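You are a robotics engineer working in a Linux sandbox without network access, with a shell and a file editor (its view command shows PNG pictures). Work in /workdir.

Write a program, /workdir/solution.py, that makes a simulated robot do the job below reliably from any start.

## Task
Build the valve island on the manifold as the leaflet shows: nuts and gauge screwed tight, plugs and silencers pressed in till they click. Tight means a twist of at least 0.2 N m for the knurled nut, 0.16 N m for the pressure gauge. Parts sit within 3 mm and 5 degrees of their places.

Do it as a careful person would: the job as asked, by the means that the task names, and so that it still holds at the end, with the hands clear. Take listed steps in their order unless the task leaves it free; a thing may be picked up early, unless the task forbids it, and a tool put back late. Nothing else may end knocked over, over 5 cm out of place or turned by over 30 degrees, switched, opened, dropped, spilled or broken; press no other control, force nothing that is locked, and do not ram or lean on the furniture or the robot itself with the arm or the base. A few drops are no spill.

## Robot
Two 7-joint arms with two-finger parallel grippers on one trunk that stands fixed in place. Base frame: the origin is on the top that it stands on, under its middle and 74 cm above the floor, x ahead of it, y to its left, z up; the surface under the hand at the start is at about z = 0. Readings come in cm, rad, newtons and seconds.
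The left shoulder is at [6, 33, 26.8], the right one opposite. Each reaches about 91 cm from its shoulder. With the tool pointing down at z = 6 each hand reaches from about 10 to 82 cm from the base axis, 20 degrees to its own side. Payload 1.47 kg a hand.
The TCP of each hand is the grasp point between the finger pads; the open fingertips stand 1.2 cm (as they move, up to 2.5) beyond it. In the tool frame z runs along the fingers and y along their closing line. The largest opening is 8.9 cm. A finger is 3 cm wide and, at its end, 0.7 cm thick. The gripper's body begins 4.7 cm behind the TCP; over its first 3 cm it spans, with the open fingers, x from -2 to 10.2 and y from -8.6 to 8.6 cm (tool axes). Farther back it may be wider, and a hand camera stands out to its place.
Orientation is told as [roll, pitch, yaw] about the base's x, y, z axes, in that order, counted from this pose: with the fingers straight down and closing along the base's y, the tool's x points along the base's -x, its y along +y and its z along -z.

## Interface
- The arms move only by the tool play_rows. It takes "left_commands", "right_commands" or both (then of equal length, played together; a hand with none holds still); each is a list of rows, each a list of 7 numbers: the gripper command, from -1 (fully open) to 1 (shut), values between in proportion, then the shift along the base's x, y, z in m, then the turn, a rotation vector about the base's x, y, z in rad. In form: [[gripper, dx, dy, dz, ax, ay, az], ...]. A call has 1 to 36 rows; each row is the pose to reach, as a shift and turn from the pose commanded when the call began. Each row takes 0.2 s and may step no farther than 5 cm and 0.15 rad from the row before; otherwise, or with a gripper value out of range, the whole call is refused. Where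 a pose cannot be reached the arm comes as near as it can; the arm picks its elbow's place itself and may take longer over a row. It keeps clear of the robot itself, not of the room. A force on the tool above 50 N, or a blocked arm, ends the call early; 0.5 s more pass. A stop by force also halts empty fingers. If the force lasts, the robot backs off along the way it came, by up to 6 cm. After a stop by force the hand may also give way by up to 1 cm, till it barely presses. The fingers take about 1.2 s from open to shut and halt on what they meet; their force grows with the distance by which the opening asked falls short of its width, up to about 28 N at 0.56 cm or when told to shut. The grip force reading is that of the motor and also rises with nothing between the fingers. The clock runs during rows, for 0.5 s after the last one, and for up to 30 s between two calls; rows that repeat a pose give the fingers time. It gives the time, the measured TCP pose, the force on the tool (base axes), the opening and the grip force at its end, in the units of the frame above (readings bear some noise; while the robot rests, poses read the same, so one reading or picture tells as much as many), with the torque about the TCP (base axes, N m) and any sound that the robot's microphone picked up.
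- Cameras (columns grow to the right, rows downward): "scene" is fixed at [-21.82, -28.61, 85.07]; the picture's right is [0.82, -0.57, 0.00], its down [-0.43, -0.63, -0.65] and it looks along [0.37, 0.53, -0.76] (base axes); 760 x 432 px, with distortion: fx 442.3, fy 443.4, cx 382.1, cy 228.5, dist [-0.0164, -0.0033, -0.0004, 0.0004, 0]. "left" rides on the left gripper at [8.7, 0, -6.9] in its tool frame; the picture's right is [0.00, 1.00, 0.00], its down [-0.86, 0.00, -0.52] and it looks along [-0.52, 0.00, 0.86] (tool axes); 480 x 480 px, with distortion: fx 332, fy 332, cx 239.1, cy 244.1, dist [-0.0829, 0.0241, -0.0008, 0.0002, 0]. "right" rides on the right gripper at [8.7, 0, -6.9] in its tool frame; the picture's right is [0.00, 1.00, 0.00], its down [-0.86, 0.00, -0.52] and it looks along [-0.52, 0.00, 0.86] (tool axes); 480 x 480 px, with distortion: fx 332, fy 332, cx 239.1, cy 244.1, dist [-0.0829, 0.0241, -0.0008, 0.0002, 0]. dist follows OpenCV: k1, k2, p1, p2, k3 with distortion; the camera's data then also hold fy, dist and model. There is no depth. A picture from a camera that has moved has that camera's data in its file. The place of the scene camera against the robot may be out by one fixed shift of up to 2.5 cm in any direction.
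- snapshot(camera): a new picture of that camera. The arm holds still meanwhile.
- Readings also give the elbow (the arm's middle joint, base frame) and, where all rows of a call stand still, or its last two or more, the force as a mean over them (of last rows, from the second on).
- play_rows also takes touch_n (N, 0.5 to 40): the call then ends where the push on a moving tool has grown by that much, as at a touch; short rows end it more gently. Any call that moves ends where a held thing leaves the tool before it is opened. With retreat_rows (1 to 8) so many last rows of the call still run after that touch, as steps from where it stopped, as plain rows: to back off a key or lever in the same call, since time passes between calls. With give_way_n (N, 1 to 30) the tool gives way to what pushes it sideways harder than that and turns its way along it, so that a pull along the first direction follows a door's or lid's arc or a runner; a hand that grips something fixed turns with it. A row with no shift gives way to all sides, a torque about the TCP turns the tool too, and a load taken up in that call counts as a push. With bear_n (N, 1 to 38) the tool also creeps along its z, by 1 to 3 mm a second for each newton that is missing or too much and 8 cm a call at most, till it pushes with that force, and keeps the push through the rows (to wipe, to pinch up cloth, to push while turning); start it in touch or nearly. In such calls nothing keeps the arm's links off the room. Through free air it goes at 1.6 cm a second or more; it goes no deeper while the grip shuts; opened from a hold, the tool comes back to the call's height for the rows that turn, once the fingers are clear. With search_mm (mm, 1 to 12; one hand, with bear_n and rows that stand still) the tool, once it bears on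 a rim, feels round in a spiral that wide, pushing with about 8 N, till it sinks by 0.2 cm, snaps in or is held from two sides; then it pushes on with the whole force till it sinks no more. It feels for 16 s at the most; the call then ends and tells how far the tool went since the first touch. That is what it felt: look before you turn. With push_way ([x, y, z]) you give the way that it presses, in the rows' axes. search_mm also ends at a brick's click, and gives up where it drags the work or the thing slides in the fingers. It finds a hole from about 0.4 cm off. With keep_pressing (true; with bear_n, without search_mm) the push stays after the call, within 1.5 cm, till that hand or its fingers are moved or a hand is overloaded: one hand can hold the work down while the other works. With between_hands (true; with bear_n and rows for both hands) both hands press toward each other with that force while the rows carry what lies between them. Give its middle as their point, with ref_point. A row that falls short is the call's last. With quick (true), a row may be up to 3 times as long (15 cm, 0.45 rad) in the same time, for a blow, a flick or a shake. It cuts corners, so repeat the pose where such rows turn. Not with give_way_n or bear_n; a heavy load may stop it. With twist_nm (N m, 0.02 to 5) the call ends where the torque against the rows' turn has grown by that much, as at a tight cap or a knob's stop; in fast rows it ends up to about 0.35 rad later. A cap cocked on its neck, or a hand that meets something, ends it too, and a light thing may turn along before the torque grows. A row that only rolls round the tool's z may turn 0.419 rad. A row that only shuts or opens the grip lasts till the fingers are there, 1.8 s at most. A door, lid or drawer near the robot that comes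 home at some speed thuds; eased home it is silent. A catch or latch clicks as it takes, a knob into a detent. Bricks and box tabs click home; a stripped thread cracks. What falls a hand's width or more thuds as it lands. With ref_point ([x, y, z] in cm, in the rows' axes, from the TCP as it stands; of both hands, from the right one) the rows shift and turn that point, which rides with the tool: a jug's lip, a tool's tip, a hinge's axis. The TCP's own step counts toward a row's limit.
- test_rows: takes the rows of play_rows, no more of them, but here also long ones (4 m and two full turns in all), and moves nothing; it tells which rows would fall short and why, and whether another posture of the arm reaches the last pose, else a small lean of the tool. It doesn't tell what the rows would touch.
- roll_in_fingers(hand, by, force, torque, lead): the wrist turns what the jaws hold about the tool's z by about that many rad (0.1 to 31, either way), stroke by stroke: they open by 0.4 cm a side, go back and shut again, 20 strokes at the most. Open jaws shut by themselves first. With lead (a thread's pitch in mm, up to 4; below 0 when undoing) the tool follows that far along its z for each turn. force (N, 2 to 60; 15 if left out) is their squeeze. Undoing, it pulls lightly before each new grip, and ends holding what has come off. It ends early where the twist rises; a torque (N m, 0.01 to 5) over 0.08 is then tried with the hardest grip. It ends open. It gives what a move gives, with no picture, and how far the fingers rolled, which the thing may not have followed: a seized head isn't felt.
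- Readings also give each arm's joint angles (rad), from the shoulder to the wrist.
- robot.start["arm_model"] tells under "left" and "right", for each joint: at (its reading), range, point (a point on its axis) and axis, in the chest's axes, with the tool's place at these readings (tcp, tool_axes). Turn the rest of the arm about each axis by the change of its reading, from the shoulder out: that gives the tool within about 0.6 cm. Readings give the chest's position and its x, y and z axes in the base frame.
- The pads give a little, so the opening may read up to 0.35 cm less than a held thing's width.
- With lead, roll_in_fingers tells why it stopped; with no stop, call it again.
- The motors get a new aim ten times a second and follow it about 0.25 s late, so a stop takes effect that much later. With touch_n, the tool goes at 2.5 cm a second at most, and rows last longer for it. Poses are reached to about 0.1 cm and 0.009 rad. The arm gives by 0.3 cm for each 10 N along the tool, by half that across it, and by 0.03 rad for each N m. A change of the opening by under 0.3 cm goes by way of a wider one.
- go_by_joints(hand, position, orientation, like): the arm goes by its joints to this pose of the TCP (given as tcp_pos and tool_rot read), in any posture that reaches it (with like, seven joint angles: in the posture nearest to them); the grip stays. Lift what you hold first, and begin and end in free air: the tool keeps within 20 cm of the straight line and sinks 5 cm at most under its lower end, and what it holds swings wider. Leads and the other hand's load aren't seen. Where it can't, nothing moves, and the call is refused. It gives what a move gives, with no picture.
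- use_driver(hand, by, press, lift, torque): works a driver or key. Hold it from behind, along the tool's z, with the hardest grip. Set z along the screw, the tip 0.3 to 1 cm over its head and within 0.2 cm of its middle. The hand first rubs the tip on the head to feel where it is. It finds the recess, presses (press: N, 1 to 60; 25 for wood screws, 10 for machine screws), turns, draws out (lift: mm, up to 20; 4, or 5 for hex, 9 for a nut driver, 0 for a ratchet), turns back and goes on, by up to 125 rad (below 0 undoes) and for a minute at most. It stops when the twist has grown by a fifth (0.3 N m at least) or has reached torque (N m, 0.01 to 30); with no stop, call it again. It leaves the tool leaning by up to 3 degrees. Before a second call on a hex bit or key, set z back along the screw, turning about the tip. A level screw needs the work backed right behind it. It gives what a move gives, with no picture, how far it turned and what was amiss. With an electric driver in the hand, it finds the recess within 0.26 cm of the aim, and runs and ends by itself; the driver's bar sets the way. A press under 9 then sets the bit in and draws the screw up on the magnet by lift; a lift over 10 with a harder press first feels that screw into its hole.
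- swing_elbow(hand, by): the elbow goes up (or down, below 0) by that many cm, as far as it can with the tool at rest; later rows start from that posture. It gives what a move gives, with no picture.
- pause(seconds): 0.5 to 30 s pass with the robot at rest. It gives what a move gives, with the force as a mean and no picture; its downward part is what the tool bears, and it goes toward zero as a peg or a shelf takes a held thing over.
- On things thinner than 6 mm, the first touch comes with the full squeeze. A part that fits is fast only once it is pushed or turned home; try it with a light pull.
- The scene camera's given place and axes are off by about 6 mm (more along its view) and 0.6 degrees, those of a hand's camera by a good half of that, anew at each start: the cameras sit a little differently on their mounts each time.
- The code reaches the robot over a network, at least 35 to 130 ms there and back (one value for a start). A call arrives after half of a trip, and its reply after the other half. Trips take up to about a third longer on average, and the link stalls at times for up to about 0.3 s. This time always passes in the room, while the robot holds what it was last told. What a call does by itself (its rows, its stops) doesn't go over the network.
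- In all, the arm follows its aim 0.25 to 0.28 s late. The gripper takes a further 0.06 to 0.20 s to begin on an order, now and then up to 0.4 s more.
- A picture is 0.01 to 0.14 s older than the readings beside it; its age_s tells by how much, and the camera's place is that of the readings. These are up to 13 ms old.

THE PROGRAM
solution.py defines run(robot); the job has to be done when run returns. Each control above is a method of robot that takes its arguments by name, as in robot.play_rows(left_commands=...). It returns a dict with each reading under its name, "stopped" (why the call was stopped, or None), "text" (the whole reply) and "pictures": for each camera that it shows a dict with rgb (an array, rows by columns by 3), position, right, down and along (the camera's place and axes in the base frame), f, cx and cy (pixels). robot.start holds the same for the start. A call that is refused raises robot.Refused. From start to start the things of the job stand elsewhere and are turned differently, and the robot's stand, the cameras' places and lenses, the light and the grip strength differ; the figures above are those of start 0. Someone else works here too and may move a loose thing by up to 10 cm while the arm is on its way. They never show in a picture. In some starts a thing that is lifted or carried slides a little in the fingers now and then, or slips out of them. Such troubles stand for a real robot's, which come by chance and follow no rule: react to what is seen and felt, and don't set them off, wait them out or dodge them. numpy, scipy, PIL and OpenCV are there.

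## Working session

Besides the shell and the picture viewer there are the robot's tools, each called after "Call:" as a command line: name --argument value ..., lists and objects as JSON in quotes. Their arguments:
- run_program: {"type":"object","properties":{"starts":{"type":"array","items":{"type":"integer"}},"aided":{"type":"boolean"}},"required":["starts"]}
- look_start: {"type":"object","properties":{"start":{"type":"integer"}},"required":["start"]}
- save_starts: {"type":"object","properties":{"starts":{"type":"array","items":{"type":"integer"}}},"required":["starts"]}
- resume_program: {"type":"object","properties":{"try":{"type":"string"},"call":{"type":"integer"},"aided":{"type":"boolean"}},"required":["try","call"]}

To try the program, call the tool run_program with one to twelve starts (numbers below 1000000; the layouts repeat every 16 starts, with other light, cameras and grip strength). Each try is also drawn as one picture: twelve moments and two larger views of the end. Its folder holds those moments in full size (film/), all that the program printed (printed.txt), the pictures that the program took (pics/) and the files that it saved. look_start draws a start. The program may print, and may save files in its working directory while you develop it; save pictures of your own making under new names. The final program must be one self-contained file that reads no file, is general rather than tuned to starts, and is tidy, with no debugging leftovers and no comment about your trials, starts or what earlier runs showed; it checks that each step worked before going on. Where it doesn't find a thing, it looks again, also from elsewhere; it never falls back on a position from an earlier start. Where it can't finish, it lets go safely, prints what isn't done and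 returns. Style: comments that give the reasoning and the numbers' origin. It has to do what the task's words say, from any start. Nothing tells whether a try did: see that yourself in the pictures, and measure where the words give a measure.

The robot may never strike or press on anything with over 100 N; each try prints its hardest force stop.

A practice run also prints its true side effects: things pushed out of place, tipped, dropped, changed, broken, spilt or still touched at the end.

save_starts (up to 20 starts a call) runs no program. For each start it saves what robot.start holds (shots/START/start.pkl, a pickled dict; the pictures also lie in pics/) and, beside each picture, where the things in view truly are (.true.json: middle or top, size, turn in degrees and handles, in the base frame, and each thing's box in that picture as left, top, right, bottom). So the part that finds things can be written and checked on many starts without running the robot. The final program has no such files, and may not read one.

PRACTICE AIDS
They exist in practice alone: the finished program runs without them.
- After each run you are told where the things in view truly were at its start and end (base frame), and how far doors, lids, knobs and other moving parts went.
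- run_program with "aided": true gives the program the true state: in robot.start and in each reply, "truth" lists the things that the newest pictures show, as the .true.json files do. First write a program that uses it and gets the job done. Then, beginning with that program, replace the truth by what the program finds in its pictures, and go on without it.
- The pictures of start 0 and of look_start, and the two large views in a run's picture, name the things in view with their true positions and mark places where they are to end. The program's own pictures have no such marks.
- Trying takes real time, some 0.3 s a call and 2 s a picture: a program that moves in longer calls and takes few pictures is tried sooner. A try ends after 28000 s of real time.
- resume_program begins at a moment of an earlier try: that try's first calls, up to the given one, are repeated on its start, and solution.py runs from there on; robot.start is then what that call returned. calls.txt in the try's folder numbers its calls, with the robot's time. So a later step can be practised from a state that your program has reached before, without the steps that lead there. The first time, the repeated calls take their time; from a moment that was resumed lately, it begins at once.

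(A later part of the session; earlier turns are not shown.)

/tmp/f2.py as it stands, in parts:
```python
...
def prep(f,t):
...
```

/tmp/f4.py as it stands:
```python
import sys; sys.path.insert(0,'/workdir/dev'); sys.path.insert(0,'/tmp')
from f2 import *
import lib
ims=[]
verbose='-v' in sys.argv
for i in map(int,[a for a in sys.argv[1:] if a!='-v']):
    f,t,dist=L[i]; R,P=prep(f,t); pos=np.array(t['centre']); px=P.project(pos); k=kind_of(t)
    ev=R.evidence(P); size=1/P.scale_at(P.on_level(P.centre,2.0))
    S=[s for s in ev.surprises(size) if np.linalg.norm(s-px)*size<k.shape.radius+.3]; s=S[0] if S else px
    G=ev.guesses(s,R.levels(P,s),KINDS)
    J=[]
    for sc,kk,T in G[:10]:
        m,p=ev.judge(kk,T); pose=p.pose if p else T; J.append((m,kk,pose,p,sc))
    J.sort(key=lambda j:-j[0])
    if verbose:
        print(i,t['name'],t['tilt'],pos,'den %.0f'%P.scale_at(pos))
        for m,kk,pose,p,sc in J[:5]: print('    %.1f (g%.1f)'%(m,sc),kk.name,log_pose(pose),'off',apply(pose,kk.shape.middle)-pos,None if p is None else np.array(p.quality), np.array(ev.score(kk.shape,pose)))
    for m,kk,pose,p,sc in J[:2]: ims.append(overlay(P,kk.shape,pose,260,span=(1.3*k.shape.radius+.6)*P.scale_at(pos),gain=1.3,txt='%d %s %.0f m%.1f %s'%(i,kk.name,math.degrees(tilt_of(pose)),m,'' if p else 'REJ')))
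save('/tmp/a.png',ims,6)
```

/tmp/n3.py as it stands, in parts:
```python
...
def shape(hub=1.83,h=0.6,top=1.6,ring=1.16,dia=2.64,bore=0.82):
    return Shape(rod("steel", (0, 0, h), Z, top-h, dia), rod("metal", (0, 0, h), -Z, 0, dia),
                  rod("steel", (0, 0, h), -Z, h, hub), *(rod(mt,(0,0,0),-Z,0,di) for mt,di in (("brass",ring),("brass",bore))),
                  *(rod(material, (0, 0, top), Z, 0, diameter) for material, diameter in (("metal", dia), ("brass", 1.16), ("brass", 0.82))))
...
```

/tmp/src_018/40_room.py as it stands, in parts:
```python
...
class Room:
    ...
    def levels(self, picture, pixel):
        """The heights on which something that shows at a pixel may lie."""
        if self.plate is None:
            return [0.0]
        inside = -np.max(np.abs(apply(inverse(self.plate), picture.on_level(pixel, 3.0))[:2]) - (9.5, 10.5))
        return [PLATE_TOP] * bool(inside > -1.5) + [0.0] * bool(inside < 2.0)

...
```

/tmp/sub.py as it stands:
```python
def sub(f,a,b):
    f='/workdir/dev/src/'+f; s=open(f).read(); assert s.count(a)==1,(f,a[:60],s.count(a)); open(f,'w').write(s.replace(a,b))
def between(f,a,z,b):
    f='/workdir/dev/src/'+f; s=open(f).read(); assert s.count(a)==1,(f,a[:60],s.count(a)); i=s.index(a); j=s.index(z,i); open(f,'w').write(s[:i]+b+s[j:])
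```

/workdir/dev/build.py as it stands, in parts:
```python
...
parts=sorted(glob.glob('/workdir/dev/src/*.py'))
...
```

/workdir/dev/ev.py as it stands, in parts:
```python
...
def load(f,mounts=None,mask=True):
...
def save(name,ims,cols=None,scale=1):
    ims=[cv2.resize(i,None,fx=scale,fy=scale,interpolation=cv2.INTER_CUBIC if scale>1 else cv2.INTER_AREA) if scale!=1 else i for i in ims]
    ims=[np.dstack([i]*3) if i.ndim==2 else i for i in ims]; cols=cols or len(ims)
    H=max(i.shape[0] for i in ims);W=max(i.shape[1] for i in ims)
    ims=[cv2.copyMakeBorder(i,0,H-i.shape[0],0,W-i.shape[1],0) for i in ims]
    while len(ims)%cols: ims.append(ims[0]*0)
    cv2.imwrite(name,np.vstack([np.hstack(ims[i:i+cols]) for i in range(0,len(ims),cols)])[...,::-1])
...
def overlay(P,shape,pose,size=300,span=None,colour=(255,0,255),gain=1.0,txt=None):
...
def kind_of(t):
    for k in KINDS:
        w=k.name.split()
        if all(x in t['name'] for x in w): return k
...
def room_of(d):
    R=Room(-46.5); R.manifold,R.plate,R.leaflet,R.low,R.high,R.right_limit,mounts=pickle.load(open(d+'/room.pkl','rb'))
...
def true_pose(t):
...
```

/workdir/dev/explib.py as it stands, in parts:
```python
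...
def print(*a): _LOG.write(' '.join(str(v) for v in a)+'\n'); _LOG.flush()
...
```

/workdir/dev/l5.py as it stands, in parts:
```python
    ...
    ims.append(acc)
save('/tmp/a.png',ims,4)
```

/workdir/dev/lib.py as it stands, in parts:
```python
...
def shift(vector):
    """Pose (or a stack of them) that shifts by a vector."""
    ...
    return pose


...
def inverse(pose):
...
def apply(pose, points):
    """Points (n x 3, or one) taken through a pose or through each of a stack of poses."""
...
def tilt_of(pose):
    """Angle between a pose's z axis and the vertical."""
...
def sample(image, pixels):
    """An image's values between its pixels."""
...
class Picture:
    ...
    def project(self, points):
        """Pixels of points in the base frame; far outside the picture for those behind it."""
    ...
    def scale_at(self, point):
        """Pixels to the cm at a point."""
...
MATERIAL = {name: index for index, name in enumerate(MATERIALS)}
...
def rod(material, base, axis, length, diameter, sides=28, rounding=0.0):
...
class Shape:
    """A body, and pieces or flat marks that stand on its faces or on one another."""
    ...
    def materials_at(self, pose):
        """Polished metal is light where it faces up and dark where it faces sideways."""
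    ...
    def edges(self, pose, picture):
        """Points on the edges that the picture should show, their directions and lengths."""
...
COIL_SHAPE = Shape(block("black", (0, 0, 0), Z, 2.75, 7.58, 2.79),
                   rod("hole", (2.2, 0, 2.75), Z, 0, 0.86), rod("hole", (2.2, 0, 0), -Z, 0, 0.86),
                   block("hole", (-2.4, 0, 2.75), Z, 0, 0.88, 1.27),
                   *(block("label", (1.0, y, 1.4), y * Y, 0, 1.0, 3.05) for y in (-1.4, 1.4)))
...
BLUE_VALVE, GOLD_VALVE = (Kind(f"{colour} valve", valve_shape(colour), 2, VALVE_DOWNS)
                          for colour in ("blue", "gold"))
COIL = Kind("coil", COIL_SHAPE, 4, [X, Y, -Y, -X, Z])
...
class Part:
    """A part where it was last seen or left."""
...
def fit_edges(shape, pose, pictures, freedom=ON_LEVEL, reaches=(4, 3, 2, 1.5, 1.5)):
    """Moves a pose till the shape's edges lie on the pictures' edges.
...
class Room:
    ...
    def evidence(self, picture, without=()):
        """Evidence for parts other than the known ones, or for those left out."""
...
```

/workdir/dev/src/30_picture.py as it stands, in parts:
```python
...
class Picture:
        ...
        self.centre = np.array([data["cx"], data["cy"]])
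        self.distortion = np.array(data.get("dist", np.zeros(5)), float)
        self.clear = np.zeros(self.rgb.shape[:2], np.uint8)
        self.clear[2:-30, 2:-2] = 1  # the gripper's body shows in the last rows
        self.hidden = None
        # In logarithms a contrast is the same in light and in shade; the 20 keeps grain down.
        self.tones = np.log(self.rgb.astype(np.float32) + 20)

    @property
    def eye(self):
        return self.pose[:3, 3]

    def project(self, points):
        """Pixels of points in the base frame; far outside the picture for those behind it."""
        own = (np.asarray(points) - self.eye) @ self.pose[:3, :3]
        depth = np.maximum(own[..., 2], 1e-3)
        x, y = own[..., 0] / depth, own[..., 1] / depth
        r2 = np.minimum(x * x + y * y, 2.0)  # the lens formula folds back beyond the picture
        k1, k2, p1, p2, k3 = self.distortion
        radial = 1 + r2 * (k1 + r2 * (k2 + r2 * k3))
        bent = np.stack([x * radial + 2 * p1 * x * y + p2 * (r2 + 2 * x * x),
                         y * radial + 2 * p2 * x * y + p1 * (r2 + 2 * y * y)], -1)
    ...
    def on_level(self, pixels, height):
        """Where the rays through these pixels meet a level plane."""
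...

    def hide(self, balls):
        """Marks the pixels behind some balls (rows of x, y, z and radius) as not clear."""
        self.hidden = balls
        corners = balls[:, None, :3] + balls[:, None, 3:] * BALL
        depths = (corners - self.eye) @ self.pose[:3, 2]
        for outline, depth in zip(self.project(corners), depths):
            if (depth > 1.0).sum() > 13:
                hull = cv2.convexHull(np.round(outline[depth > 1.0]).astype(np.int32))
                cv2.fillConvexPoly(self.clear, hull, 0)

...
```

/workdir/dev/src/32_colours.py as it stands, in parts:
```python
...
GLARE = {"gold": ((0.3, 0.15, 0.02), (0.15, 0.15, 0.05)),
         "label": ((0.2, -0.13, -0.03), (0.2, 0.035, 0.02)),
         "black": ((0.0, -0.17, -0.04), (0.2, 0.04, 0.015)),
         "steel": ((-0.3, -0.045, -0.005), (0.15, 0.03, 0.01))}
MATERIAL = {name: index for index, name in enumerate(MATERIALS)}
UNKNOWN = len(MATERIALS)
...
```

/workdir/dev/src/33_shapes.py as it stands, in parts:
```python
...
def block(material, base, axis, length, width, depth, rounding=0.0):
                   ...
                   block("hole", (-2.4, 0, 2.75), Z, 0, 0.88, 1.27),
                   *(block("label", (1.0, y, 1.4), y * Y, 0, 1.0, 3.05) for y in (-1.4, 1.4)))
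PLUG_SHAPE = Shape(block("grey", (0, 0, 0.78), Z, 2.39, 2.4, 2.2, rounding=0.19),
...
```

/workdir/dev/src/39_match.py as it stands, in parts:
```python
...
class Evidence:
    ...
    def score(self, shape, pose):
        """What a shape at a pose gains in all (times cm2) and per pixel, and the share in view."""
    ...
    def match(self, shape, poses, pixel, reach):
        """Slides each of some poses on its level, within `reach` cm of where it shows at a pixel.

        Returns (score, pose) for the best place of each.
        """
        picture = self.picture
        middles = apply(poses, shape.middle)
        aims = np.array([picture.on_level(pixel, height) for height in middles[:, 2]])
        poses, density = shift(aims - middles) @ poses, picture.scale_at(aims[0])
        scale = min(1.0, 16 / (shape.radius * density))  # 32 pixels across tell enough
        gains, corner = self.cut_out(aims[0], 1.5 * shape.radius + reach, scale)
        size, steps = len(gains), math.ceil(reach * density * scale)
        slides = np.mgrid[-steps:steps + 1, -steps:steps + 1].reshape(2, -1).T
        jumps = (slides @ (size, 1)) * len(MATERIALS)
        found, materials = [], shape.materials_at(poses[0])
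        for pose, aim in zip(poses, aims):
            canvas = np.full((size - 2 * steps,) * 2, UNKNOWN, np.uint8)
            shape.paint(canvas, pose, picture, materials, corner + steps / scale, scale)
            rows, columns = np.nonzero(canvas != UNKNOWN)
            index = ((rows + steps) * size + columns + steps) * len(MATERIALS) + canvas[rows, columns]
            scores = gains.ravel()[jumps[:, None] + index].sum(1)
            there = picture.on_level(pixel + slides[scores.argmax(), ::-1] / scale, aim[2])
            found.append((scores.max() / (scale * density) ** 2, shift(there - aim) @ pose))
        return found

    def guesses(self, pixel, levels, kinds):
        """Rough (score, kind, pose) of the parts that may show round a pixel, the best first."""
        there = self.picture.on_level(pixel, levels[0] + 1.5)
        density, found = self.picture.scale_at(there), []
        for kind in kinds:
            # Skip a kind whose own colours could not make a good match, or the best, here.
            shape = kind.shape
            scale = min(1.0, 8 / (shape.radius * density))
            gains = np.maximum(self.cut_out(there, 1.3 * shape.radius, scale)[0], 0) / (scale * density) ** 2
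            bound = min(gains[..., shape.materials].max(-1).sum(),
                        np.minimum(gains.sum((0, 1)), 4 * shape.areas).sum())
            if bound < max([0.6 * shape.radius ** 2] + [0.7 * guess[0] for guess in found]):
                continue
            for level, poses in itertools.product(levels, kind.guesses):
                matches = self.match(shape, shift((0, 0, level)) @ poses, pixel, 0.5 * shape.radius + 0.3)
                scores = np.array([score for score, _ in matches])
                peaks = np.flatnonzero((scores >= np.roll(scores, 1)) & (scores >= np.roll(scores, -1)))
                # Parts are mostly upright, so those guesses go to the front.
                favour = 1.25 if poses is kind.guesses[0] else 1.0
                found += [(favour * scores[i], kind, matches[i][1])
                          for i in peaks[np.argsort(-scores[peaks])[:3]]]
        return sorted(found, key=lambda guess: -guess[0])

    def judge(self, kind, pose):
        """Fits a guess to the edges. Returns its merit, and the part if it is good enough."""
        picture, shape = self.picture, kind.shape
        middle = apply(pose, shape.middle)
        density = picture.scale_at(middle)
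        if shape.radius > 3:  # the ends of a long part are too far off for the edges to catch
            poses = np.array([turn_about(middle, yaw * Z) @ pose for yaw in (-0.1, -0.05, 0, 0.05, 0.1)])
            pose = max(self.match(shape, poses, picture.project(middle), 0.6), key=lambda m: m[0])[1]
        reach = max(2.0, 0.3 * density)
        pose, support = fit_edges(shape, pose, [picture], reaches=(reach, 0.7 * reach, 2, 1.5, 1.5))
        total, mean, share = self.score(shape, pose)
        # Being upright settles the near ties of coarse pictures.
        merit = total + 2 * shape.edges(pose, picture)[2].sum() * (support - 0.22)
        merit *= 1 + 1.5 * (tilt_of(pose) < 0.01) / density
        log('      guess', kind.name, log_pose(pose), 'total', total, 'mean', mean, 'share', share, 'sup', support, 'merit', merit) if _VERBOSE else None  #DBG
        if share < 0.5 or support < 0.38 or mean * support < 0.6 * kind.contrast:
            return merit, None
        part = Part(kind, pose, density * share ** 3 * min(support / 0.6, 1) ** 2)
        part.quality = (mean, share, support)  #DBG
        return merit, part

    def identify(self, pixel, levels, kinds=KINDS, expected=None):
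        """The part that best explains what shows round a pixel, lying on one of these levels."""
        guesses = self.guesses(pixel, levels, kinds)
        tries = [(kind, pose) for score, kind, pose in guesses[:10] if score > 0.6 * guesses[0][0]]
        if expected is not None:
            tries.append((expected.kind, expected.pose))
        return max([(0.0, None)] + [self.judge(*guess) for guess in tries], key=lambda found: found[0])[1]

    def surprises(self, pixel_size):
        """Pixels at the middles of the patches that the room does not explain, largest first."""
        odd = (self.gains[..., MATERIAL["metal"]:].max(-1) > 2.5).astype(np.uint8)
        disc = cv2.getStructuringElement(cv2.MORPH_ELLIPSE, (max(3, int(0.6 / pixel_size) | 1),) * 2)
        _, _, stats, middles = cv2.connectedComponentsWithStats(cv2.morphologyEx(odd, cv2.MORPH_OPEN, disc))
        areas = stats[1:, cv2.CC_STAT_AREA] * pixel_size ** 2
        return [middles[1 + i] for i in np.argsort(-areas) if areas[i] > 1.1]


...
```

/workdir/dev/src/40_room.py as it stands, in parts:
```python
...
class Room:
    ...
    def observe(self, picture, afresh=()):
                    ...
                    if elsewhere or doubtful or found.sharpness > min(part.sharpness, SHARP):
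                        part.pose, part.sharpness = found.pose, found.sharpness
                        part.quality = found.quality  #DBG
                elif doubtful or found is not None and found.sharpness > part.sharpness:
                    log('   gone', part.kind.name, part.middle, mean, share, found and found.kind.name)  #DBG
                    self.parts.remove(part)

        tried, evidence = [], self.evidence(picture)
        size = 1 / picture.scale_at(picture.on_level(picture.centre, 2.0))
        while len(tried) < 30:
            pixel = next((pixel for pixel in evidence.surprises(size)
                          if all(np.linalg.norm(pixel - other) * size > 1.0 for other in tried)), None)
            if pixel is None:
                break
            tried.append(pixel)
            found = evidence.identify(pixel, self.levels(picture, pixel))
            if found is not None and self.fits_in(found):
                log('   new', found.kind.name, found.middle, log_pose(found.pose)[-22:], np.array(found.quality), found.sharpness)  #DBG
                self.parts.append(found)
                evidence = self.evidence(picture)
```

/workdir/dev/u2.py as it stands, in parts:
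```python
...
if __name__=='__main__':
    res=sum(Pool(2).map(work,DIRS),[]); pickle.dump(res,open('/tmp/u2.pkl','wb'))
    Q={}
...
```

```bash
cd /workdir; export OMP_NUM_THREADS=1 OPENBLAS_NUM_THREADS=1; cat > /tmp/p2.py <<'E'
import sys; sys.path.insert(0,'/tmp')
from sub import *
sub('39_match.py','''        Returns (score, pose) for the best place of each.''','''        Returns (gains summed over the pixels, pose) for the best place of each.''')
sub('39_match.py','found.append((scores.max() / (scale * density) ** 2, shift(there - aim) @ pose))','found.append((scores.max() / scale ** 2, shift(there - aim) @ pose))')
sub('39_match.py','''            if bound < max([0.6 * shape.radius ** 2] + [0.7 * guess[0] for guess in found]):
                continue''','''            best = max([0] + [guess[0] for guess in found]) / density ** 2
            if bound < max(0.6 * shape.radius ** 2, 0.7 * best):
                continue''')
sub('39_match.py','''        """Fits a guess to the edges. Returns its merit, and the part if it is good enough."""''','''        """Fits a guess to the edges. Returns its merit, and the part if it is good enough.

        Merits count in pixels, so that near and far guesses compete fairly.
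        """''')
sub('39_match.py','''        merit *= 1 + 1.5 * (tilt_of(pose) < 0.01) / density
''','''        merit *= density ** 2 + 12 * (tilt_of(pose) < 0.01)
''')
sub('39_match.py','''        tries = [(kind, pose) for score, kind, pose in guesses[:10] if score > 0.6 * guesses[0][0]]
''','''        tries = [(kind, pose) for score, kind, pose in guesses[:12]
                 if score > 0.6 * kind.contrast * guesses[0][0]]
''')
E
python /tmp/p2.py; python dev/build.py lib; python /tmp/f2.py; python /tmp/u2.py | cut -c1-200
```

```text
/workdir/dev/lib.py 2748 lines
('blue valve', 90, 1.3) near 18/18  | mid 7/7 
('blue valve', 90, 4.5) near 9/9  | mid 2/3 none:168
('blue valve', 175, 1.7) near 5/5  | mid 1/2 tilt:207
('coil', 90, 1.4) near 15/16 tilt:198 | mid 4/4  | far 1/1 
('coil', 90, 3.8) near 12/13 pos:27
('gold valve', 40, 4.4) near 0/3 none:267 tilt:271 none:273 | mid 0/2 tilt:266 none:272 | far 0/2 none:268 none:270
('gold valve', 90, 1.3) near 4/4  | mid 4/4 
('gold valve', 90, 4.5) near 3/4 nosurp:312
('gold valve', 155, 1.7) near 3/3  | mid 1/1 
('gold valve', 175, 1.7) near 3/4 tilt:435 | mid 0/1 tilt:432
('nut', 35, 1.1) near 0/3 none:322 tilt:324 none:326 | mid 0/2 tilt:320 tilt:330 | far 0/2 tilt:321 tilt:329
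('nut', 60, 1.1) near 1/1  | mid 1/1 
('nut', 90, 1.2) near 10/10  | mid 3/5 KIND:251 KIND:376 | far 2/5 KIND:222 KIND:233 KIND:377
('nut', 90, 3.2) near 1/3 none:442 none:444 | mid 3/3  | far 1/2 KIND:446
('nut', 180, 0.8) near 9/9  | mid 8/8  | far 1/2 tilt:176
('plug', 35, 1.1) near 16/16  | mid 8/10 none:95 nosurp:228 | far 5/7 tilt:52 tilt:203
('plug', 70, 1.4) near 0/3 none:418 none:419 none:420 | mid 0/3 none:415 tilt:417 none:426 | far 0/2 tilt:422 tilt:425
('plug', 90, 1.1) near 28/31 pos:468 pos:472 pos:474 | mid 7/10 pos:456 pos:458 pos:470 | far 14/17 tilt:42 tilt:460 pos:462
('plug', 90, 1.6) near 2/3 none:340 | mid 3/3 
('plug', 90, 1.8) near 12/14 none:81 none:83 | far 6/6 
('plug', 90, 3.1) near 0/1 none:283 | mid 1/1 
('silencer', 90, 0.8) near 6/7 none:427 | mid 4/4  | far 1/1 
28:35_coil BAD coil as coil e[ 0.06 -0.01 -0.02] dyaw 0 tilt 180/0 [3.77 1.   1.  ]
30:29_coil BAD coil as coil e[ 0.03  0.01 -0.02] dyaw 0 tilt 180/0 [3.6  1.   0.88]
32:23_other2 NONE white silencer 0
34:24_coil NONE black coil 0
35:25_coil BAD coil as coil e[ 0.06 -0.07 -0.02] dyaw 0 tilt 180/0 [3.53 1.   0.76]
38:16_plug2 NONE grey plug 90
39:29_valve NONE gold stroke valve 0
40:32_coil BAD coil as coil e[ 0.07 -0.08 -0.02] dyaw 0 tilt 180/0 [3.64 1.   0.83]
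42:30_coil BAD coil as coil e[-0.03 -0.01 -0.02] dyaw -0 tilt 180/0 [3.54 1.   0.92]
42:34_coil BAD coil as coil e[-0.02 -0.09 -0.02] dyaw -0 tilt 180/0 [3.58 1.   0.99]
plug 70 mean [1.53 2.51 3.06] share 0.72 sup [0.46 0.56 0.7 ]
nut 60 mean [0.38 1.57 2.47] share 1.0 sup [0.59 0.71 0.84]
silencer 41 mean [1.42 2.24 3.19] share 0.52 sup [0.4  0.56 0.68]
gauge 26 mean [1.56 2.31 2.89] share 0.64 sup [0.44 0.61 0.78]
blue valve 39 mean [2.64 2.85 3.3 ] share 0.7 sup [0.49 0.66 0.9 ]
gold valve 39 mean [1.65 2.93 3.53] share 0.51 sup [0.4  0.57 0.84]
coil 63 mean [2.34 2.74 3.3 ] share 1.0 sup [0.74 0.83 0.92]
time 0.46061739656660294
```

```bash
cd /workdir; export OMP_NUM_THREADS=1 OPENBLAS_NUM_THREADS=1; cat > /tmp/c2.py <<'E'
import sys; sys.path.insert(0,'/workdir/dev')
from ev import *
res=pickle.load(open('/tmp/u2.pkl','rb')); ims=[]
want=['28:35','30:29','35:25','40:32','42:30','42:34','34:24']
rows=[]
for f,g,t,dt in res:
    nm=os.path.dirname(f)[-2:]+':'+os.path.basename(f)[2:4]
    if t is None or t['tilt']>3: continue
    k=kind_of(t)
    if k.shape.radius<3.5: continue
    R,m=room_of(os.path.dirname(f)); P=load(f,m,mask=False); _,T=true_pose(t)
    T=fit_edges(k.shape,T,[P])[0]
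    light=cv2.GaussianBlur(P.tones.mean(2),(0,0),.7)
    def dark(x,y,z,r):
        a=np.arange(12)*math.pi/6; c=np.column_stack([np.cos(a),np.sin(a),0*a])
        i=sample(light,P.project(apply(T,(x,y,z)+np.vstack([c*r*.3,c*r*.7])))).mean(); o=np.median(sample(light,P.project(apply(T,(x,y,z)+c*1.0))))
        return o-i
    rows.append((k.name,*([dark(2.2,0,2.75,.43),dark(-2.4,0,2.75,.44),dark(0,0,2.75,.43)] if k is COIL else [dark(2.4,0,2.98,.46),dark(-2.6,0,2.98,.44),dark(.4,0,3.4,.2)])))
    if nm in want or (k is GOLD_VALVE and len(ims)<5): ims.append(overlay(P,k.shape,T,300,gain=1.5,colour=(255,0,255),txt=nm+' '+str(np.round(rows[-1][1:],2))) if 0 else cv2.putText(overlay(P,Shape(rod('hole',(0,0,1.4),Z,0,.01)),T,300,span=5*P.scale_at(T[:3,3]),gain=1.5),nm+' '+str(np.round(rows[-1][1:],2)),(2,12),0,.45,(255,0,0),1))
for n in ('coil','gold valve','blue valve'):
    A=np.array([r[1:] for r in rows if r[0]==n]); print(n,len(A)); print(np.percentile(A,[0,5,25,50,75,95,100],axis=0).T)
save('/tmp/a.png',ims,6)
E
rm -f /tmp/a.png; python /tmp/c2.py
```

```text
coil 64
[[ 0.23  0.39  0.5   0.61  0.72  1.    1.1 ]
 [-0.02  0.26  0.44  0.5   0.68  0.82  0.98]
 [-0.04 -0.03 -0.01 -0.    0.    0.01  0.02]]
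gold valve 32
[[ 0.08  0.44  0.64  0.73  1.    1.21  1.27]
 [-0.03 -0.03 -0.01 -0.    0.    0.02  0.03]
 [-0.37 -0.31 -0.23 -0.13 -0.01  0.18  0.24]]
blue valve 32
[[ 0.33  0.41  0.56  0.69  0.85  1.11  1.19]
 [-0.04 -0.03 -0.   -0.    0.    0.03  0.09]
 [-0.66 -0.6  -0.45 -0.36 -0.23 -0.1  -0.07]]
```

View /tmp/a.png

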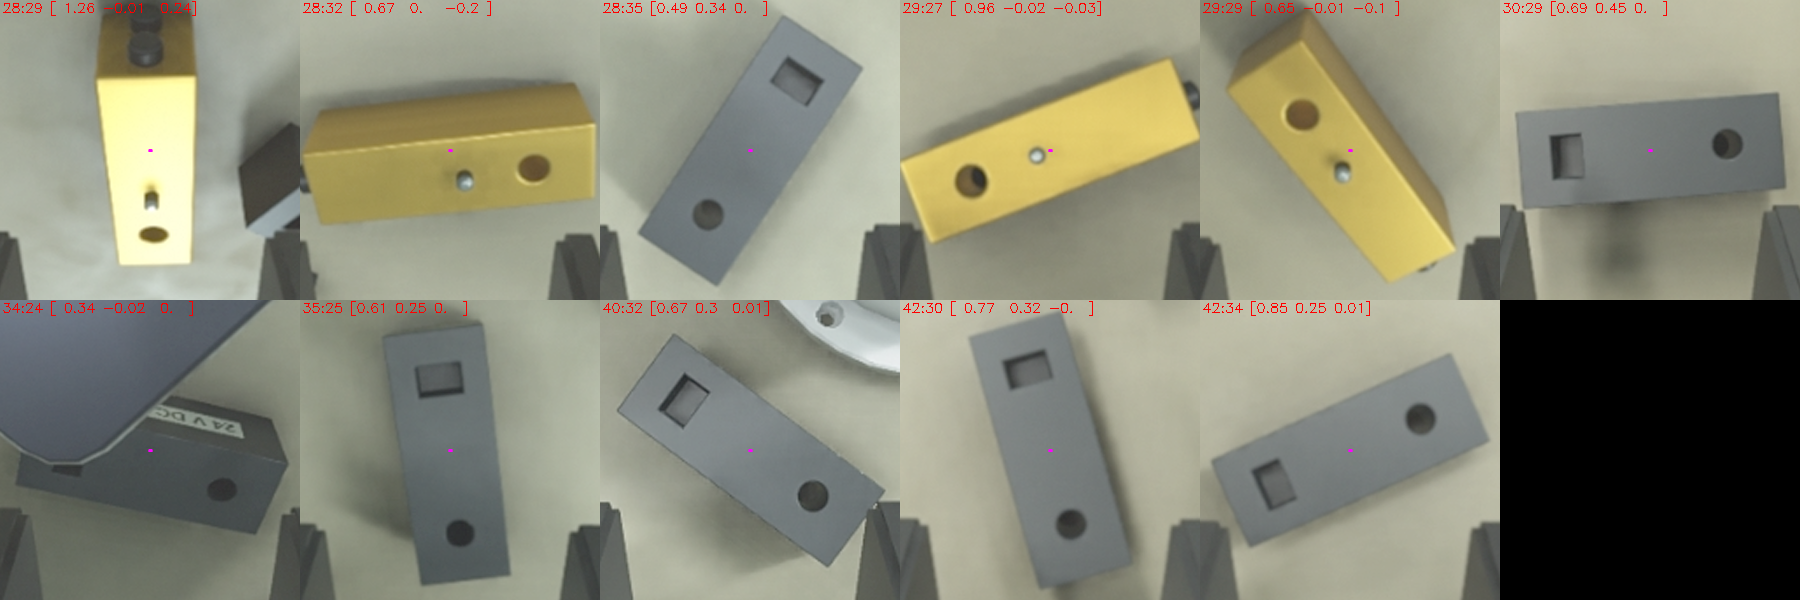

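```bash
cd /workdir; export OMP_NUM_THREADS=1 OPENBLAS_NUM_THREADS=1; cat > /tmp/p3.py <<'E'
import sys; sys.path.insert(0,'/tmp')
from sub import *
between('39_match.py','''        materials = shape.materials_at(pose)
''','''        whole = cv2.contourArea''','''        materials, lightness = shape.materials_at(pose), picture.colours[rows, columns, 0]
        gains, plain = (self.gains[rows, columns, which] for which in (materials[prisms], materials[0]))
        # Whatever its colour, a hole is darker than the face round it, mostly by 0.25 or more.
        for index in np.intersect1d(np.flatnonzero(materials == MATERIAL["hole"]), prisms):
            inside = prisms == index
            near = cv2.dilate(np.uint8(canvas == 1 + index), np.ones((7, 7)))[rows, columns] > inside
            if near.any():
                darker = np.median(lightness[near]) - lightness[inside]
                gains[inside] = np.maximum(gains, plain)[inside] + np.clip(20 * darker - 2.5, -2.5, 2.5)
        # Small marks tell one end from the other, so they count more once they show sharply.
        marks = (gains - plain) @ shape.marks[prisms]
        density = picture.scale_at(apply(pose, shape.middle))
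''')
E
python /tmp/p3.py; python dev/build.py lib; python /tmp/f2.py valve coil; python /tmp/u2.py | cut -c1-200
```

```text
/workdir/dev/lib.py 2755 lines
('blue valve', 90, 1.3) near 18/18  | mid 7/7 
('blue valve', 90, 4.5) near 9/9  | mid 2/3 none:168
('blue valve', 175, 1.7) near 5/5  | mid 2/2 
('coil', 90, 1.4) near 15/16 tilt:198 | mid 4/4  | far 1/1 
('coil', 90, 3.8) near 12/13 pos:27
('gold valve', 40, 4.4) near 0/3 none:267 tilt:271 none:273 | mid 0/2 tilt:266 tilt:272 | far 0/2 none:268 none:270
('gold valve', 90, 1.3) near 4/4  | mid 4/4 
('gold valve', 90, 4.5) near 3/4 nosurp:312
('gold valve', 155, 1.7) near 3/3  | mid 1/1 
('gold valve', 175, 1.7) near 4/4  | mid 1/1 
32:23_other2 NONE white silencer 0
34:24_coil NONE black coil 0
38:16_plug2 NONE grey plug 90
39:29_valve NONE gold stroke valve 0
plug 70 mean [1.53 2.51 3.06] share 0.72 sup [0.46 0.56 0.7 ]
nut 60 mean [0.38 1.57 2.47] share 1.0 sup [0.59 0.71 0.84]
silencer 41 mean [1.42 2.24 3.19] share 0.52 sup [0.4  0.56 0.68]
gauge 26 mean [1.56 2.31 2.89] share 0.64 sup [0.44 0.61 0.78]
blue valve 39 mean [2.64 2.93 3.35] share 0.7 sup [0.49 0.66 0.9 ]
gold valve 39 mean [1.65 3.05 3.61] share 0.51 sup [0.4  0.57 0.84]
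coil 63 mean [2.57 2.91 3.45] share 1.0 sup [0.74 0.83 0.92]
time 0.4174204382631514
```

```bash
cd /workdir; export OMP_NUM_THREADS=1 OPENBLAS_NUM_THREADS=1; rm -f /tmp/a.png; python /tmp/f4.py 198 24 27 -v | cut -c1-170; cat > /tmp/c3.py <<'E'
import sys; sys.path.insert(0,'/workdir/dev'); sys.path.insert(0,'/tmp')
from f2 import *
for i,(f,t,d) in enumerate(L):
    if 'coil' in t['name'] and t['centre'][2]<2 and d<25:
        R,P=prep(f,t); pos=np.array(t['centre']); ev=R.evidence(P); px=P.project(pos)
        G=[g for g in ev.guesses(px,[0.],[COIL]) if abs(tilt_of(g[2])-1.57)<.1 and abs(g[2][2,3]-1.4)<.1]
        if not G: continue
        T=fit_edges(Shape(COIL_SHAPE.prisms[0]),G[0][2],[P],reaches=(6,4,2,1.5,1.5))[0]
        side=np.sign(T[2,1]); x,z=np.meshgrid(np.arange(-3,3.5,.02),np.arange(.3,2.5,.02))
        pts=apply(T,np.stack([x,0*x+1.395*side,z],-1).reshape(-1,3)).reshape(x.shape+(3,))
        c=sample(P.colours,P.project(pts)); l=c[...,0]; m=l>(np.percentile(l,20)+np.percentile(l,92))/2
        cols=np.flatnonzero(m.mean(0)>.15); rows=np.flatnonzero(m.mean(1)>.15)
        print(i,side,'x',x[0,cols[[0,-1]]],'z',z[rows[[0,-1]],0],'label',np.median(c[m],0),'body',np.median(c[~m],0))
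E
python /tmp/c3.py
```

```text
198 black coil 90 [34.  20.1  1.4] den 20
    43469.0 (g25092.2) coil [34.01 20.12  2.75] yaw 134.9 tilt 180.0 off [ 0.01  0.02 -0.02] [3.12 1.   0.87] [72.98  3.12  1.  ]
    42966.4 (g23852.8) coil [34.   20.12  2.75] yaw -45.1 tilt 180.0 off [ 0.    0.02 -0.02] [3.1  1.   0.88] [70.9  3.1  1. ]
    40887.0 (g26416.3) coil [33.07 19.14  1.4 ] yaw -44.8 tilt 90.0 off [ 0.04  0.02 -0.  ] [3.2  1.   0.61] [78.41  3.2   1.  ]
    39749.9 (g26416.3) coil [35.01 21.09  1.4 ] yaw -44.8 tilt 90.0 off [ 0.04  0.02 -0.  ] [3.17 1.   0.58] [77.72  3.17  1.  ]
    39466.0 (g27272.1) coil [34.   20.12  0.  ] yaw -45.1 tilt 0.0 off [ 0.    0.02 -0.02] [2.99 1.   0.78] [60.67  2.99  1.  ]
24 black coil 90 [10.1 75.9  1.4] den 17
    32378.9 (g16252.7) coil [ 8.72 75.88  1.4 ] yaw 90.1 tilt 90.0 off [-0.   -0.02 -0.  ] [2.72 1.   0.81] [65.65  2.72  1.  ]
    32005.0 (g16252.7) coil [11.47 75.89  1.4 ] yaw 90.2 tilt 90.0 off [-0.   -0.02 -0.  ] [2.69 1.   0.8 ] [65.13  2.69  1.  ]
    31171.3 (g19021.9) coil [10.1  75.88  2.75] yaw -89.9 tilt 180.0 off [-0.   -0.02 -0.02] [2.84 1.   0.86] [65.5   2.84  1.  ]
    30896.5 (g17599.0) coil [10.1  75.88  2.75] yaw 90.1 tilt 180.0 off [-0.   -0.02 -0.02] [2.82 1.   0.87] [63.64  2.82  1.  ]
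    29629.4 (g14973.9) coil [ 8.72 75.91  1.4 ] yaw -89.8 tilt 90.0 off [-0.    0.01 -0.  ] [2.49 1.   0.76] [60.4   2.49  1.  ]
27 black coil 90 [10.  76.1  3.8] den 18
    18430.9 (g12985.9) coil [ 7.2  75.24  1.4 ] yaw -135.1 tilt 90.0 off [-1.83 -1.83 -2.4 ] [3.2  1.   0.53] [54.61  3.2   1.  ]
    18155.2 (g13678.9) coil [ 9.14 73.32  1.4 ] yaw 44.7 tilt 90.0 off [-1.83 -1.81 -2.4 ] [3.25 1.   0.5 ] [55.62  3.25  1.  ]
    17782.0 (g13678.9) coil [ 7.19 75.28  1.4 ] yaw 44.4 tilt 90.0 off [-1.85 -1.8  -2.4 ] [3.25 1.   0.48] [55.61  3.25  1.  ]
    17713.6 (g12985.9) coil [ 9.19 73.3   1.4 ] yaw -134.5 tilt 90.0 off [-1.79 -1.84 -2.4 ] [3.15 1.   0.49] [54.36  3.15  1.  ]
    16087.1 (g14710.1) coil [ 8.36 74.    0.  ] yaw 50.1 tilt 0.0 off [-1.64 -2.1  -2.42] [3.   1.   0.52] [47.95  3.    1.  ]
19 -1.0 x [-0.54  2.48] z [0.8  1.74] label [ 0.3  -0.18 -0.03] body [-0.48 -0.22 -0.05]
20 1.0 x [-0.52  2.54] z [0.98 1.94] label [ 0.4  -0.2  -0.04] body [-0.43 -0.25 -0.05]
24 -1.0 x [-0.56  2.5 ] z [0.8  1.74] label [ 0.25 -0.21 -0.04] body [-0.7  -0.28 -0.05]
25 -1.0 x [-0.54  2.52] z [0.8  1.74] label [ 0.3  -0.2  -0.04] body [-0.68 -0.26 -0.05]
26 -1.0 x [-0.54  2.52] z [0.8  1.74] label [ 0.28 -0.2  -0.04] body [-0.69 -0.27 -0.05]
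193 1.0 x [-0.52  2.56] z [0.8  1.76] label [ 0.26 -0.14 -0.04] body [-0.53 -0.24 -0.05]
194 1.0 x [-0.48  2.54] z [0.82 1.74] label [ 0.25 -0.15 -0.04] body [-0.63 -0.25 -0.04]
195 1.0 x [-0.52  2.54] z [0.78 1.74] label [ 0.22 -0.15 -0.03] body [-0.45 -0.21 -0.04]
196 -1.0 x [-0.48  2.52] z [1.02 1.94] label [ 0.16 -0.18 -0.02] body [-0.66 -0.23 -0.04]
197 1.0 x [-0.54  2.52] z [0.8  1.76] label [ 0.22 -0.16 -0.03] body [-0.66 -0.22 -0.05]
198 -1.0 x [-0.56  2.5 ] z [1.02 1.98] label [ 0.24 -0.15 -0.03] body [-0.53 -0.2  -0.05]
199 -1.0 x [-2.48  0.68] z [0.78 1.72] label [ 0.17 -0.08 -0.04] body [-0.29 -0.19 -0.02]
212 -1.0 x [-0.5   2.56] z [1.   1.94] label [ 0.35 -0.18 -0.03] body [-0.43 -0.22 -0.05]
275 1.0 x [-0.46  2.82] z [0.8  1.76] label [ 0.05 -0.18 -0.03] body [-0.49 -0.2  -0.03]
316 -1.0 x [-0.44  2.6 ] z [1.   1.94] label [ 0.21 -0.18 -0.05] body [-0.56 -0.23 -0.05]
439 -1.0 x [-0.5   2.58] z [1.   1.96] label [ 0.31 -0.19 -0.04] body [-0.57 -0.26 -0.06]
```

```bash
cd /workdir; export OMP_NUM_THREADS=1 OPENBLAS_NUM_THREADS=1; cat > /tmp/c4.py <<'E'
import sys; sys.path.insert(0,'/workdir/dev')
from ev import *
res=pickle.load(open('/tmp/u2.pkl','rb'))
for f,g,t,dt in res:
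    if t is None or kind_of(t) is not COIL or g is None: continue
    R,m=room_of(os.path.dirname(f)); P=load(f,m,mask=False); T=g[1]
    e=apply(inverse(T),P.eye); side=np.sign(e[1])
    if abs(e[1])/np.linalg.norm(e)<.45: continue
    x,z=np.meshgrid(np.arange(-3,3.5,.02),np.arange(.3,2.5,.02))
    pts=apply(T,np.stack([x,0*x+1.395*side,z],-1).reshape(-1,3)).reshape(x.shape+(3,))
    l=sample(P.rgb.astype(np.float32).mean(2),P.project(pts)); m=l>(np.percentile(l,20)+np.percentile(l,92))/2
    cols=np.flatnonzero(m.mean(0)>.15); rows=np.flatnonzero(m.mean(1)>.15)
    print(side,'%.2f'%(abs(e[1])/np.linalg.norm(e)),'x',x[0,cols[[0,-1]]],'z',z[rows[[0,-1]],0])
E
python /tmp/c4.py
```

```text
1.0 0.46 x [-0.54  2.52] z [0.88 1.9 ]
1.0 0.63 x [-0.5   2.56] z [0.94 1.92]
1.0 0.68 x [-0.52  2.54] z [0.96 1.9 ]
-1.0 0.47 x [-0.52  2.52] z [0.92 1.86]
1.0 0.46 x [-0.54  2.5 ] z [0.92 1.86]
-1.0 0.49 x [-0.52  2.5 ] z [0.94 1.92]
1.0 0.68 x [-0.52  2.5 ] z [0.94 1.88]
-1.0 0.47 x [-0.52  2.52] z [0.94 1.9 ]
1.0 0.68 x [-0.52  2.52] z [0.94 1.9 ]
1.0 0.49 x [-0.52  2.54] z [0.9  1.92]
-1.0 0.46 x [-0.48  2.56] z [0.92 1.88]
-1.0 0.46 x [-0.5   3.48] z [0.3  1.88]
-1.0 0.68 x [-0.5  2.5] z [0.98 1.9 ]
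-1.0 0.65 x [-0.48  2.54] z [0.98 1.9 ]
1.0 0.48 x [-0.52  3.48] z [0.3  1.94]
```

```bash
cd /workdir; export OMP_NUM_THREADS=1 OPENBLAS_NUM_THREADS=1; cat > /tmp/p4.py <<'E'
import sys; sys.path.insert(0,'/tmp')
from sub import *
sub('33_shapes.py','block("label", (1.0, y, 1.4), y * Y, 0, 1.0, 3.05) for y in (-1.4, 1.4)','block("label", (1.0, y, 1.475), y * Y, 0, 0.96, 3.05) for y in (-1.42, 1.42)')
between('39_match.py','''        # Whatever its colour, a hole''','''        # Small marks tell''','''        for index in np.unique(prisms):
            inside, sense = prisms == index, STANDS_OUT.get(shape.prisms[index].material)
            if sense:
                near = cv2.dilate(np.uint8(canvas == 1 + index), np.ones((7, 7)))[rows, columns] > inside
                step = sense * (lightness[inside] - np.median(lightness[near])) if near.any() else 0
                gains[inside] = np.maximum(gains, plain)[inside] + np.clip(20 * step - 2.5, -2.5, 2.5)
''')
sub('32_colours.py','''MATERIAL = {name''','''# In any light a hole is darker than the face round it and a label lighter, by 0.25 or more.
STANDS_OUT = {"hole": -1, "label": 1}
MATERIAL = {name''')
sub('32_colours.py','"label": ((0.2, -0.13, -0.03), (0.2, 0.035, 0.02)),','"label": ((0.25, -0.17, -0.035), (0.15, 0.03, 0.015)),')
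E
python /tmp/p4.py; python dev/build.py lib; python /tmp/f2.py coil;  python /tmp/f4.py 19 20 24 193 196 198 199 212 316 439 -v | cut -c1-130 | awk '/^[0-9]/{n=0} {if(n++<3)print}'; python /tmp/u2.py | cut -c1-200
```

```text
/workdir/dev/lib.py 2756 lines
('coil', 90, 1.4) near 16/16  | mid 4/4  | far 1/1 
('coil', 90, 3.8) near 12/13 pos:27
19 black coil 90 [53.  46.7  1.4] den 20
    54248.0 (g27676.5) coil [54.03 47.68  1.42] yaw -48.1 tilt 90.0 off [0.01 0.06 0.02] [3.74 1.   0.89] [91.59  3.74  1.  ]
    45713.5 (g27044.4) coil [51.99 45.84  1.42] yaw -48.0 tilt 90.0 off [0.01 0.06 0.02] [3.52 1.   0.66] [86.18  3.52  1.  ]
20 black coil 90 [53.  46.7  1.4] den 17
    38703.1 (g16879.9) coil [54.02 47.64  1.42] yaw -48.4 tilt 90.0 off [-0.    0.03  0.02] [3.3  1.   0.93] [78.48  3.3   1.  ]
    34324.8 (g16068.7) coil [51.97 45.82  1.42] yaw -48.4 tilt 90.0 off [-0.    0.03  0.02] [3.13 1.   0.78] [74.63  3.13  1.  ]
24 black coil 90 [10.1 75.9  1.4] den 17
    39867.1 (g18025.1) coil [ 8.72 75.9   1.42] yaw 90.2 tilt 90.0 off [-0.    0.    0.02] [3.33 1.   0.95] [80.64  3.33  1.  ]
    35642.0 (g18116.9) coil [11.47 75.91  1.42] yaw 90.2 tilt 90.0 off [-0.    0.01  0.02] [3.18 1.   0.81] [77.01  3.18  1.  ]
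193 black coil 90 [29.6 28.8  1.4] den 17
    38494.7 (g14052.2) coil [28.62 27.93  1.42] yaw -50.6 tilt 90.0 off [0.08 0.01 0.02] [3.04 1.   1.  ] [73.8   3.04  1.  ]
    35778.8 (g14149.3) coil [30.74 29.68  1.42] yaw -50.6 tilt 90.0 off [0.08 0.   0.02] [2.92 1.   0.89] [70.99  2.92  1.  ]
196 black coil 90 [21.7 19.8  1.4] den 17
    37172.9 (g15641.4) coil [20.74 18.76  1.42] yaw -45.0 tilt 90.0 off [ 0.01 -0.07  0.02] [3.04 1.   0.99] [74.07  3.04  1.  ]
    33685.2 (g15272.6) coil [22.68 20.7   1.42] yaw -45.0 tilt 90.0 off [ 0.01 -0.07  0.02] [2.92 1.   0.87] [71.16  2.92  1.  ]
198 black coil 90 [34.  20.1  1.4] den 20
    50822.2 (g25947.8) coil [33.07 19.14  1.42] yaw -44.9 tilt 90.0 off [0.04 0.01 0.02] [3.67 1.   0.8 ] [89.93  3.67  1.  ]
    44184.7 (g26514.3) coil [35.   21.05  1.42] yaw -45.4 tilt 90.0 off [ 0.03 -0.01  0.02] [3.43 1.   0.65] [84.06  3.43  1.  ]
199 black coil 90 [34.  20.1  1.4] den 19
    30208.0 (g9369.1) coil [32.97 19.22  1.42] yaw -45.2 tilt 90.0 off [-0.05  0.08  0.02] [1.9 1.  1. ] [35.4  1.9  1. ]
    27321.1 (g9257.3) coil [34.92 21.15  1.42] yaw -45.2 tilt 90.0 off [-0.05  0.08  0.02] [1.84 1.   0.89] [34.31  1.84  1.  ]
212 black coil 90 [40.5 21.4  1.4] den 16
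    38232.2 (g20065.5) coil [39.18 21.78  1.42] yaw -103.8 tilt 90.0 off [0.02 0.05 0.02] [3.74 1.   0.96] [89.4   3.74  1.  ]
    35416.4 (g20112.9) coil [41.85 21.13  1.42] yaw -103.9 tilt 90.0 off [0.01 0.06 0.02] [3.59 1.   0.86] [86.02  3.59  1.  ]
316 black coil 90 [16.8  3.8  1.4] den 18
    44053.3 (g17334.9) coil [17.56  4.97  1.42] yaw 148.2 tilt 90.0 off [ 0.04 -0.    0.02] [3.57 1.   1.  ] [76.99  3.57  1.  ]
    41611.7 (g16974.2) coil [16.12  2.63  1.42] yaw 148.2 tilt 90.0 off [ 0.04 -0.    0.02] [3.5  1.   0.92] [75.44  3.5   1.  ]
439 black coil 90 [59.7 65.4  1.4] den 17
    37815.4 (g15655.5) coil [59.26 64.15  1.42] yaw -18.5 tilt 90.0 off [-0.    0.05  0.02] [3.19 1.   0.98] [77.55  3.19  1.  ]
    34287.8 (g15509.1) coil [60.13 66.75  1.42] yaw -18.5 tilt 90.0 off [-0.01  0.05  0.02] [3.06 1.   0.85] [74.4   3.06  1.  ]
32:23_other2 NONE white silencer 0
34:24_coil NONE black coil 0
38:16_plug2 NONE grey plug 90
39:29_valve NONE gold stroke valve 0
plug 70 mean [1.53 2.51 3.06] share 0.72 sup [0.46 0.56 0.7 ]
nut 60 mean [0.38 1.57 2.47] share 1.0 sup [0.59 0.71 0.84]
silencer 41 mean [1.42 2.24 3.19] share 0.52 sup [0.4  0.56 0.68]
gauge 26 mean [1.56 2.31 2.89] share 0.64 sup [0.44 0.61 0.78]
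blue valve 39 mean [2.64 2.93 3.35] share 0.7 sup [0.49 0.66 0.9 ]
gold valve 39 mean [1.65 3.05 3.61] share 0.51 sup [0.4  0.57 0.84]
coil 63 mean [2.6  2.97 3.56] share 1.0 sup [0.72 0.82 0.92]
time 0.4057880779107412
```

```bash
cd /workdir; export OMP_NUM_THREADS=1 OPENBLAS_NUM_THREADS=1; cat > /tmp/p5.py <<'E'
import sys; sys.path.insert(0,'/tmp')
from sub import *
sub('39_match.py','''    def surprises(self, pixel_size):
        """Pixels at the middles of the patches that the room does not explain, largest first."""
''','''    def surprises(self):
        """Pixels at the middles of the patches that the room does not explain, largest first."""
        pixel_size = self.picture.pixel_size
''')
sub('30_picture.py','''    def hide(self, balls):''','''    @property
    def pixel_size(self):
        """Cm to the pixel at the picture's middle, at the height of the parts."""
        return 1 / self.scale_at(self.on_level(self.centre, 2.0))

    def hide(self, balls):''')
sub('40_room.py','''        size = 1 / picture.scale_at(picture.on_level(picture.centre, 2.0))
        while len(tried) < 30:
            pixel = next((pixel for pixel in evidence.surprises(size)
                          if all(np.linalg.norm(pixel - other) * size > 1.0 for other in tried)), None)
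''','''        while len(tried) < 30:
            pixel = next((pixel for pixel in evidence.surprises() if all(
                np.linalg.norm(pixel - other) * picture.pixel_size > 1.0 for other in tried)), None)
''')
s=open('/workdir/dev/src/40_room.py').read().rstrip()+'''

    def hunches(self, picture, kind):
        """Yields (score, part) for what may be a part of this kind, though it was not recognised:
        it may lean on something, or have been taken for a kind of which there are now too many."""
        counts = collections.Counter(part.kind for part in self.parts)
        surplus = [part for part in self.parts if not part.fitted and counts[part.kind] > part.kind.count]
        evidence = self.evidence(picture, surplus)
        for pixel in evidence.surprises()[:10]:
            for _, _, pose in evidence.guesses(pixel, self.levels(picture, pixel), [kind])[:1]:
                total, mean, share = evidence.score(kind.shape, pose)
                if mean > 1.2 * kind.contrast and share > 0.4:
                    yield total, Part(kind, pose)


'''
open('/workdir/dev/src/40_room.py','w').write(s)
E
python /tmp/p5.py; sed -i 's/ev.surprises(size)/ev.surprises()/' /tmp/f2.py /tmp/f4.py; python dev/build.py lib; for s in 101 109 111 98; do echo == $s; grep -nE "DROPPED|FAILED|no loose|SEAT " runs/025_start$s/log.txt | cut -c1-110 | uniq -f2 | head -30; done
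```

```text
/workdir/dev/lib.py 2773 lines
== 101
105:  77.2 SEAT blue valve of station 1
151: 168.0    DROPPED blue valve [43.59 55.09 17.02]
228: 275.6 SEAT gold valve of station 2
251: 302.8    DROPPED gold valve [59.73 50.49 11.88]
289: 343.8 SEAT coil of station 1
308: 366.4    DROPPED coil [40.79 30.26 14.1 ]
381: 472.9 SEAT coil of station 2
416: 509.9 SEAT nut of station 1
436: 534.7    DROPPED nut [36.02 -1.88 20.92]
513: 660.7 TROUBLE no loose nut is to be seen
743:1009.0 TROUBLE no loose nut is to be seen
775:1064.0 FAILED gave up on the nut of station 1: no loose nut is to be seen
776:1064.0 SEAT nut of station 1
844:1197.0 SEAT nut of station 2
863:1220.1    DROPPED nut [ 39.24 -12.48  15.41]
998:1484.1 SEAT plug of station 1
1016:1506.3    DROPPED plug [17.81 14.31 16.6 ]
1076:1588.2 SEAT far silencer
1102:1626.5    DROPPED silencer [ 33.12 -25.15  18.26]
1131:1685.3 TROUBLE no loose silencer is to be seen
1585:2842.8 FAILED gave up on the far silencer: no loose silencer is to be seen
1586:2842.8 SEAT far silencer
1617:2878.8 SEAT gauge
1636:2900.6    DROPPED gauge [46.35 -0.98 18.32]
== 109
105:  76.3 SEAT blue valve of station 1
126: 128.3    DROPPED blue valve [15.97 64.77 18.47]
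245: 299.9 SEAT gold valve of station 2
266: 323.5    DROPPED gold valve [48.2  43.03 14.65]
290: 356.0 TROUBLE no loose gold valve is to be seen
552: 750.9 FAILED gave up on the gold valve of station 2: no loose gold valve is to be seen
553: 750.9 SEAT gold valve of station 2
588: 796.3 SEAT coil of station 1
607: 818.6    DROPPED coil [41.79 64.76 13.49]
728: 960.6 SEAT coil of station 2
761: 994.7 SEAT nut of station 1
780:1018.5    DROPPED nut [34.28 -6.01 17.38]
859:1166.5 SEAT nut of station 2
877:1185.8    DROPPED nut [ 35.03 -14.11  20.12]
952:1325.9 SEAT plug of station 1
969:1344.4    DROPPED plug [45.14 -6.27 12.34]
1015:1400.8 SEAT far silencer
1034:1421.6    DROPPED silencer [21.53  8.34 18.76]
1078:1480.8 SEAT gauge
1098:1505.9    DROPPED gauge [ 53.8  -11.16  15.83]
== 111
97:  63.0 SEAT blue valve of station 1
258: 314.5 SEAT gold valve of station 2
279: 340.6    DROPPED gold valve [21.74 17.2  18.22]
376: 489.7 SEAT coil of station 1
396: 512.0    DROPPED coil [16.25  7.45 17.89]
483: 617.6 SEAT coil of station 2
521: 663.9 SEAT nut of station 1
544: 690.9    DROPPED nut [ 25.51 -50.66  15.34]
577: 748.9 TROUBLE no loose nut is to be seen
798:1054.9 TROUBLE no loose nut is to be seen
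1184:1640.7 FAILED gave up on the nut of station 1: no loose nut is to be seen
1185:1640.7 SEAT nut of station 1
1253:1768.6 SEAT nut of station 2
1272:1791.6    DROPPED nut [ 37.07 -52.61  19.12]
1293:1822.6 TROUBLE no loose nut is to be seen
1500:2128.7 FAILED gave up on the nut of station 2: no loose nut is to be seen
1501:2128.7 SEAT nut of station 2
1570:2258.8 SEAT plug of station 1
1588:2278.1    DROPPED plug [ 36.25 -29.24  16.06]
1799:2716.9 SEAT far silencer
1820:2741.3    DROPPED silencer [ 43.37 -65.29  13.84]
1859:2784.1 SEAT gauge
1879:2825.1    DROPPED gauge [ 44.55 -42.98  18.35]
== 98
103:  62.5 SEAT blue valve of station 1
127: 115.1    DROPPED blue valve [49.89  6.26 16.26]
216: 258.6 SEAT gold valve of station 2
251: 305.4    DROPPED gold valve [  8.56 -13.37  14.65]
301: 313.6 FAILED gave up on the gold valve of station 2: no hand gets at a gold valve
302: 313.6 SEAT gold valve of station 2
347: 411.1 SEAT coil of station 1
366: 434.0    DROPPED coil [ 37.61 -16.75  15.52]
401: 467.9 SEAT coil of station 2
435: 499.3 SEAT nut of station 1
456: 523.8    DROPPED nut [ 24.66 -49.82  18.02]
528: 655.4 SEAT nut of station 2
547: 677.1    DROPPED nut [ 27.67 -60.66  16.45]
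665: 861.6 SEAT plug of station 1
685: 882.5    DROPPED plug [ 38.28 -43.35  18.96]
1219:1786.2 TROUBLE no loose plug is to be seen
1277:1895.0 FAILED gave up on the plug of station 1: no loose plug is to be seen
1278:1895.0 SEAT plug of station 1
1311:1930.4 SEAT far silencer
1331:1952.1    DROPPED silencer [ 42.75 -29.96  16.38]
1372:1995.9 SEAT gauge
1392:2022.6    DROPPED gauge [ 57.74 -57.94  14.61]
```

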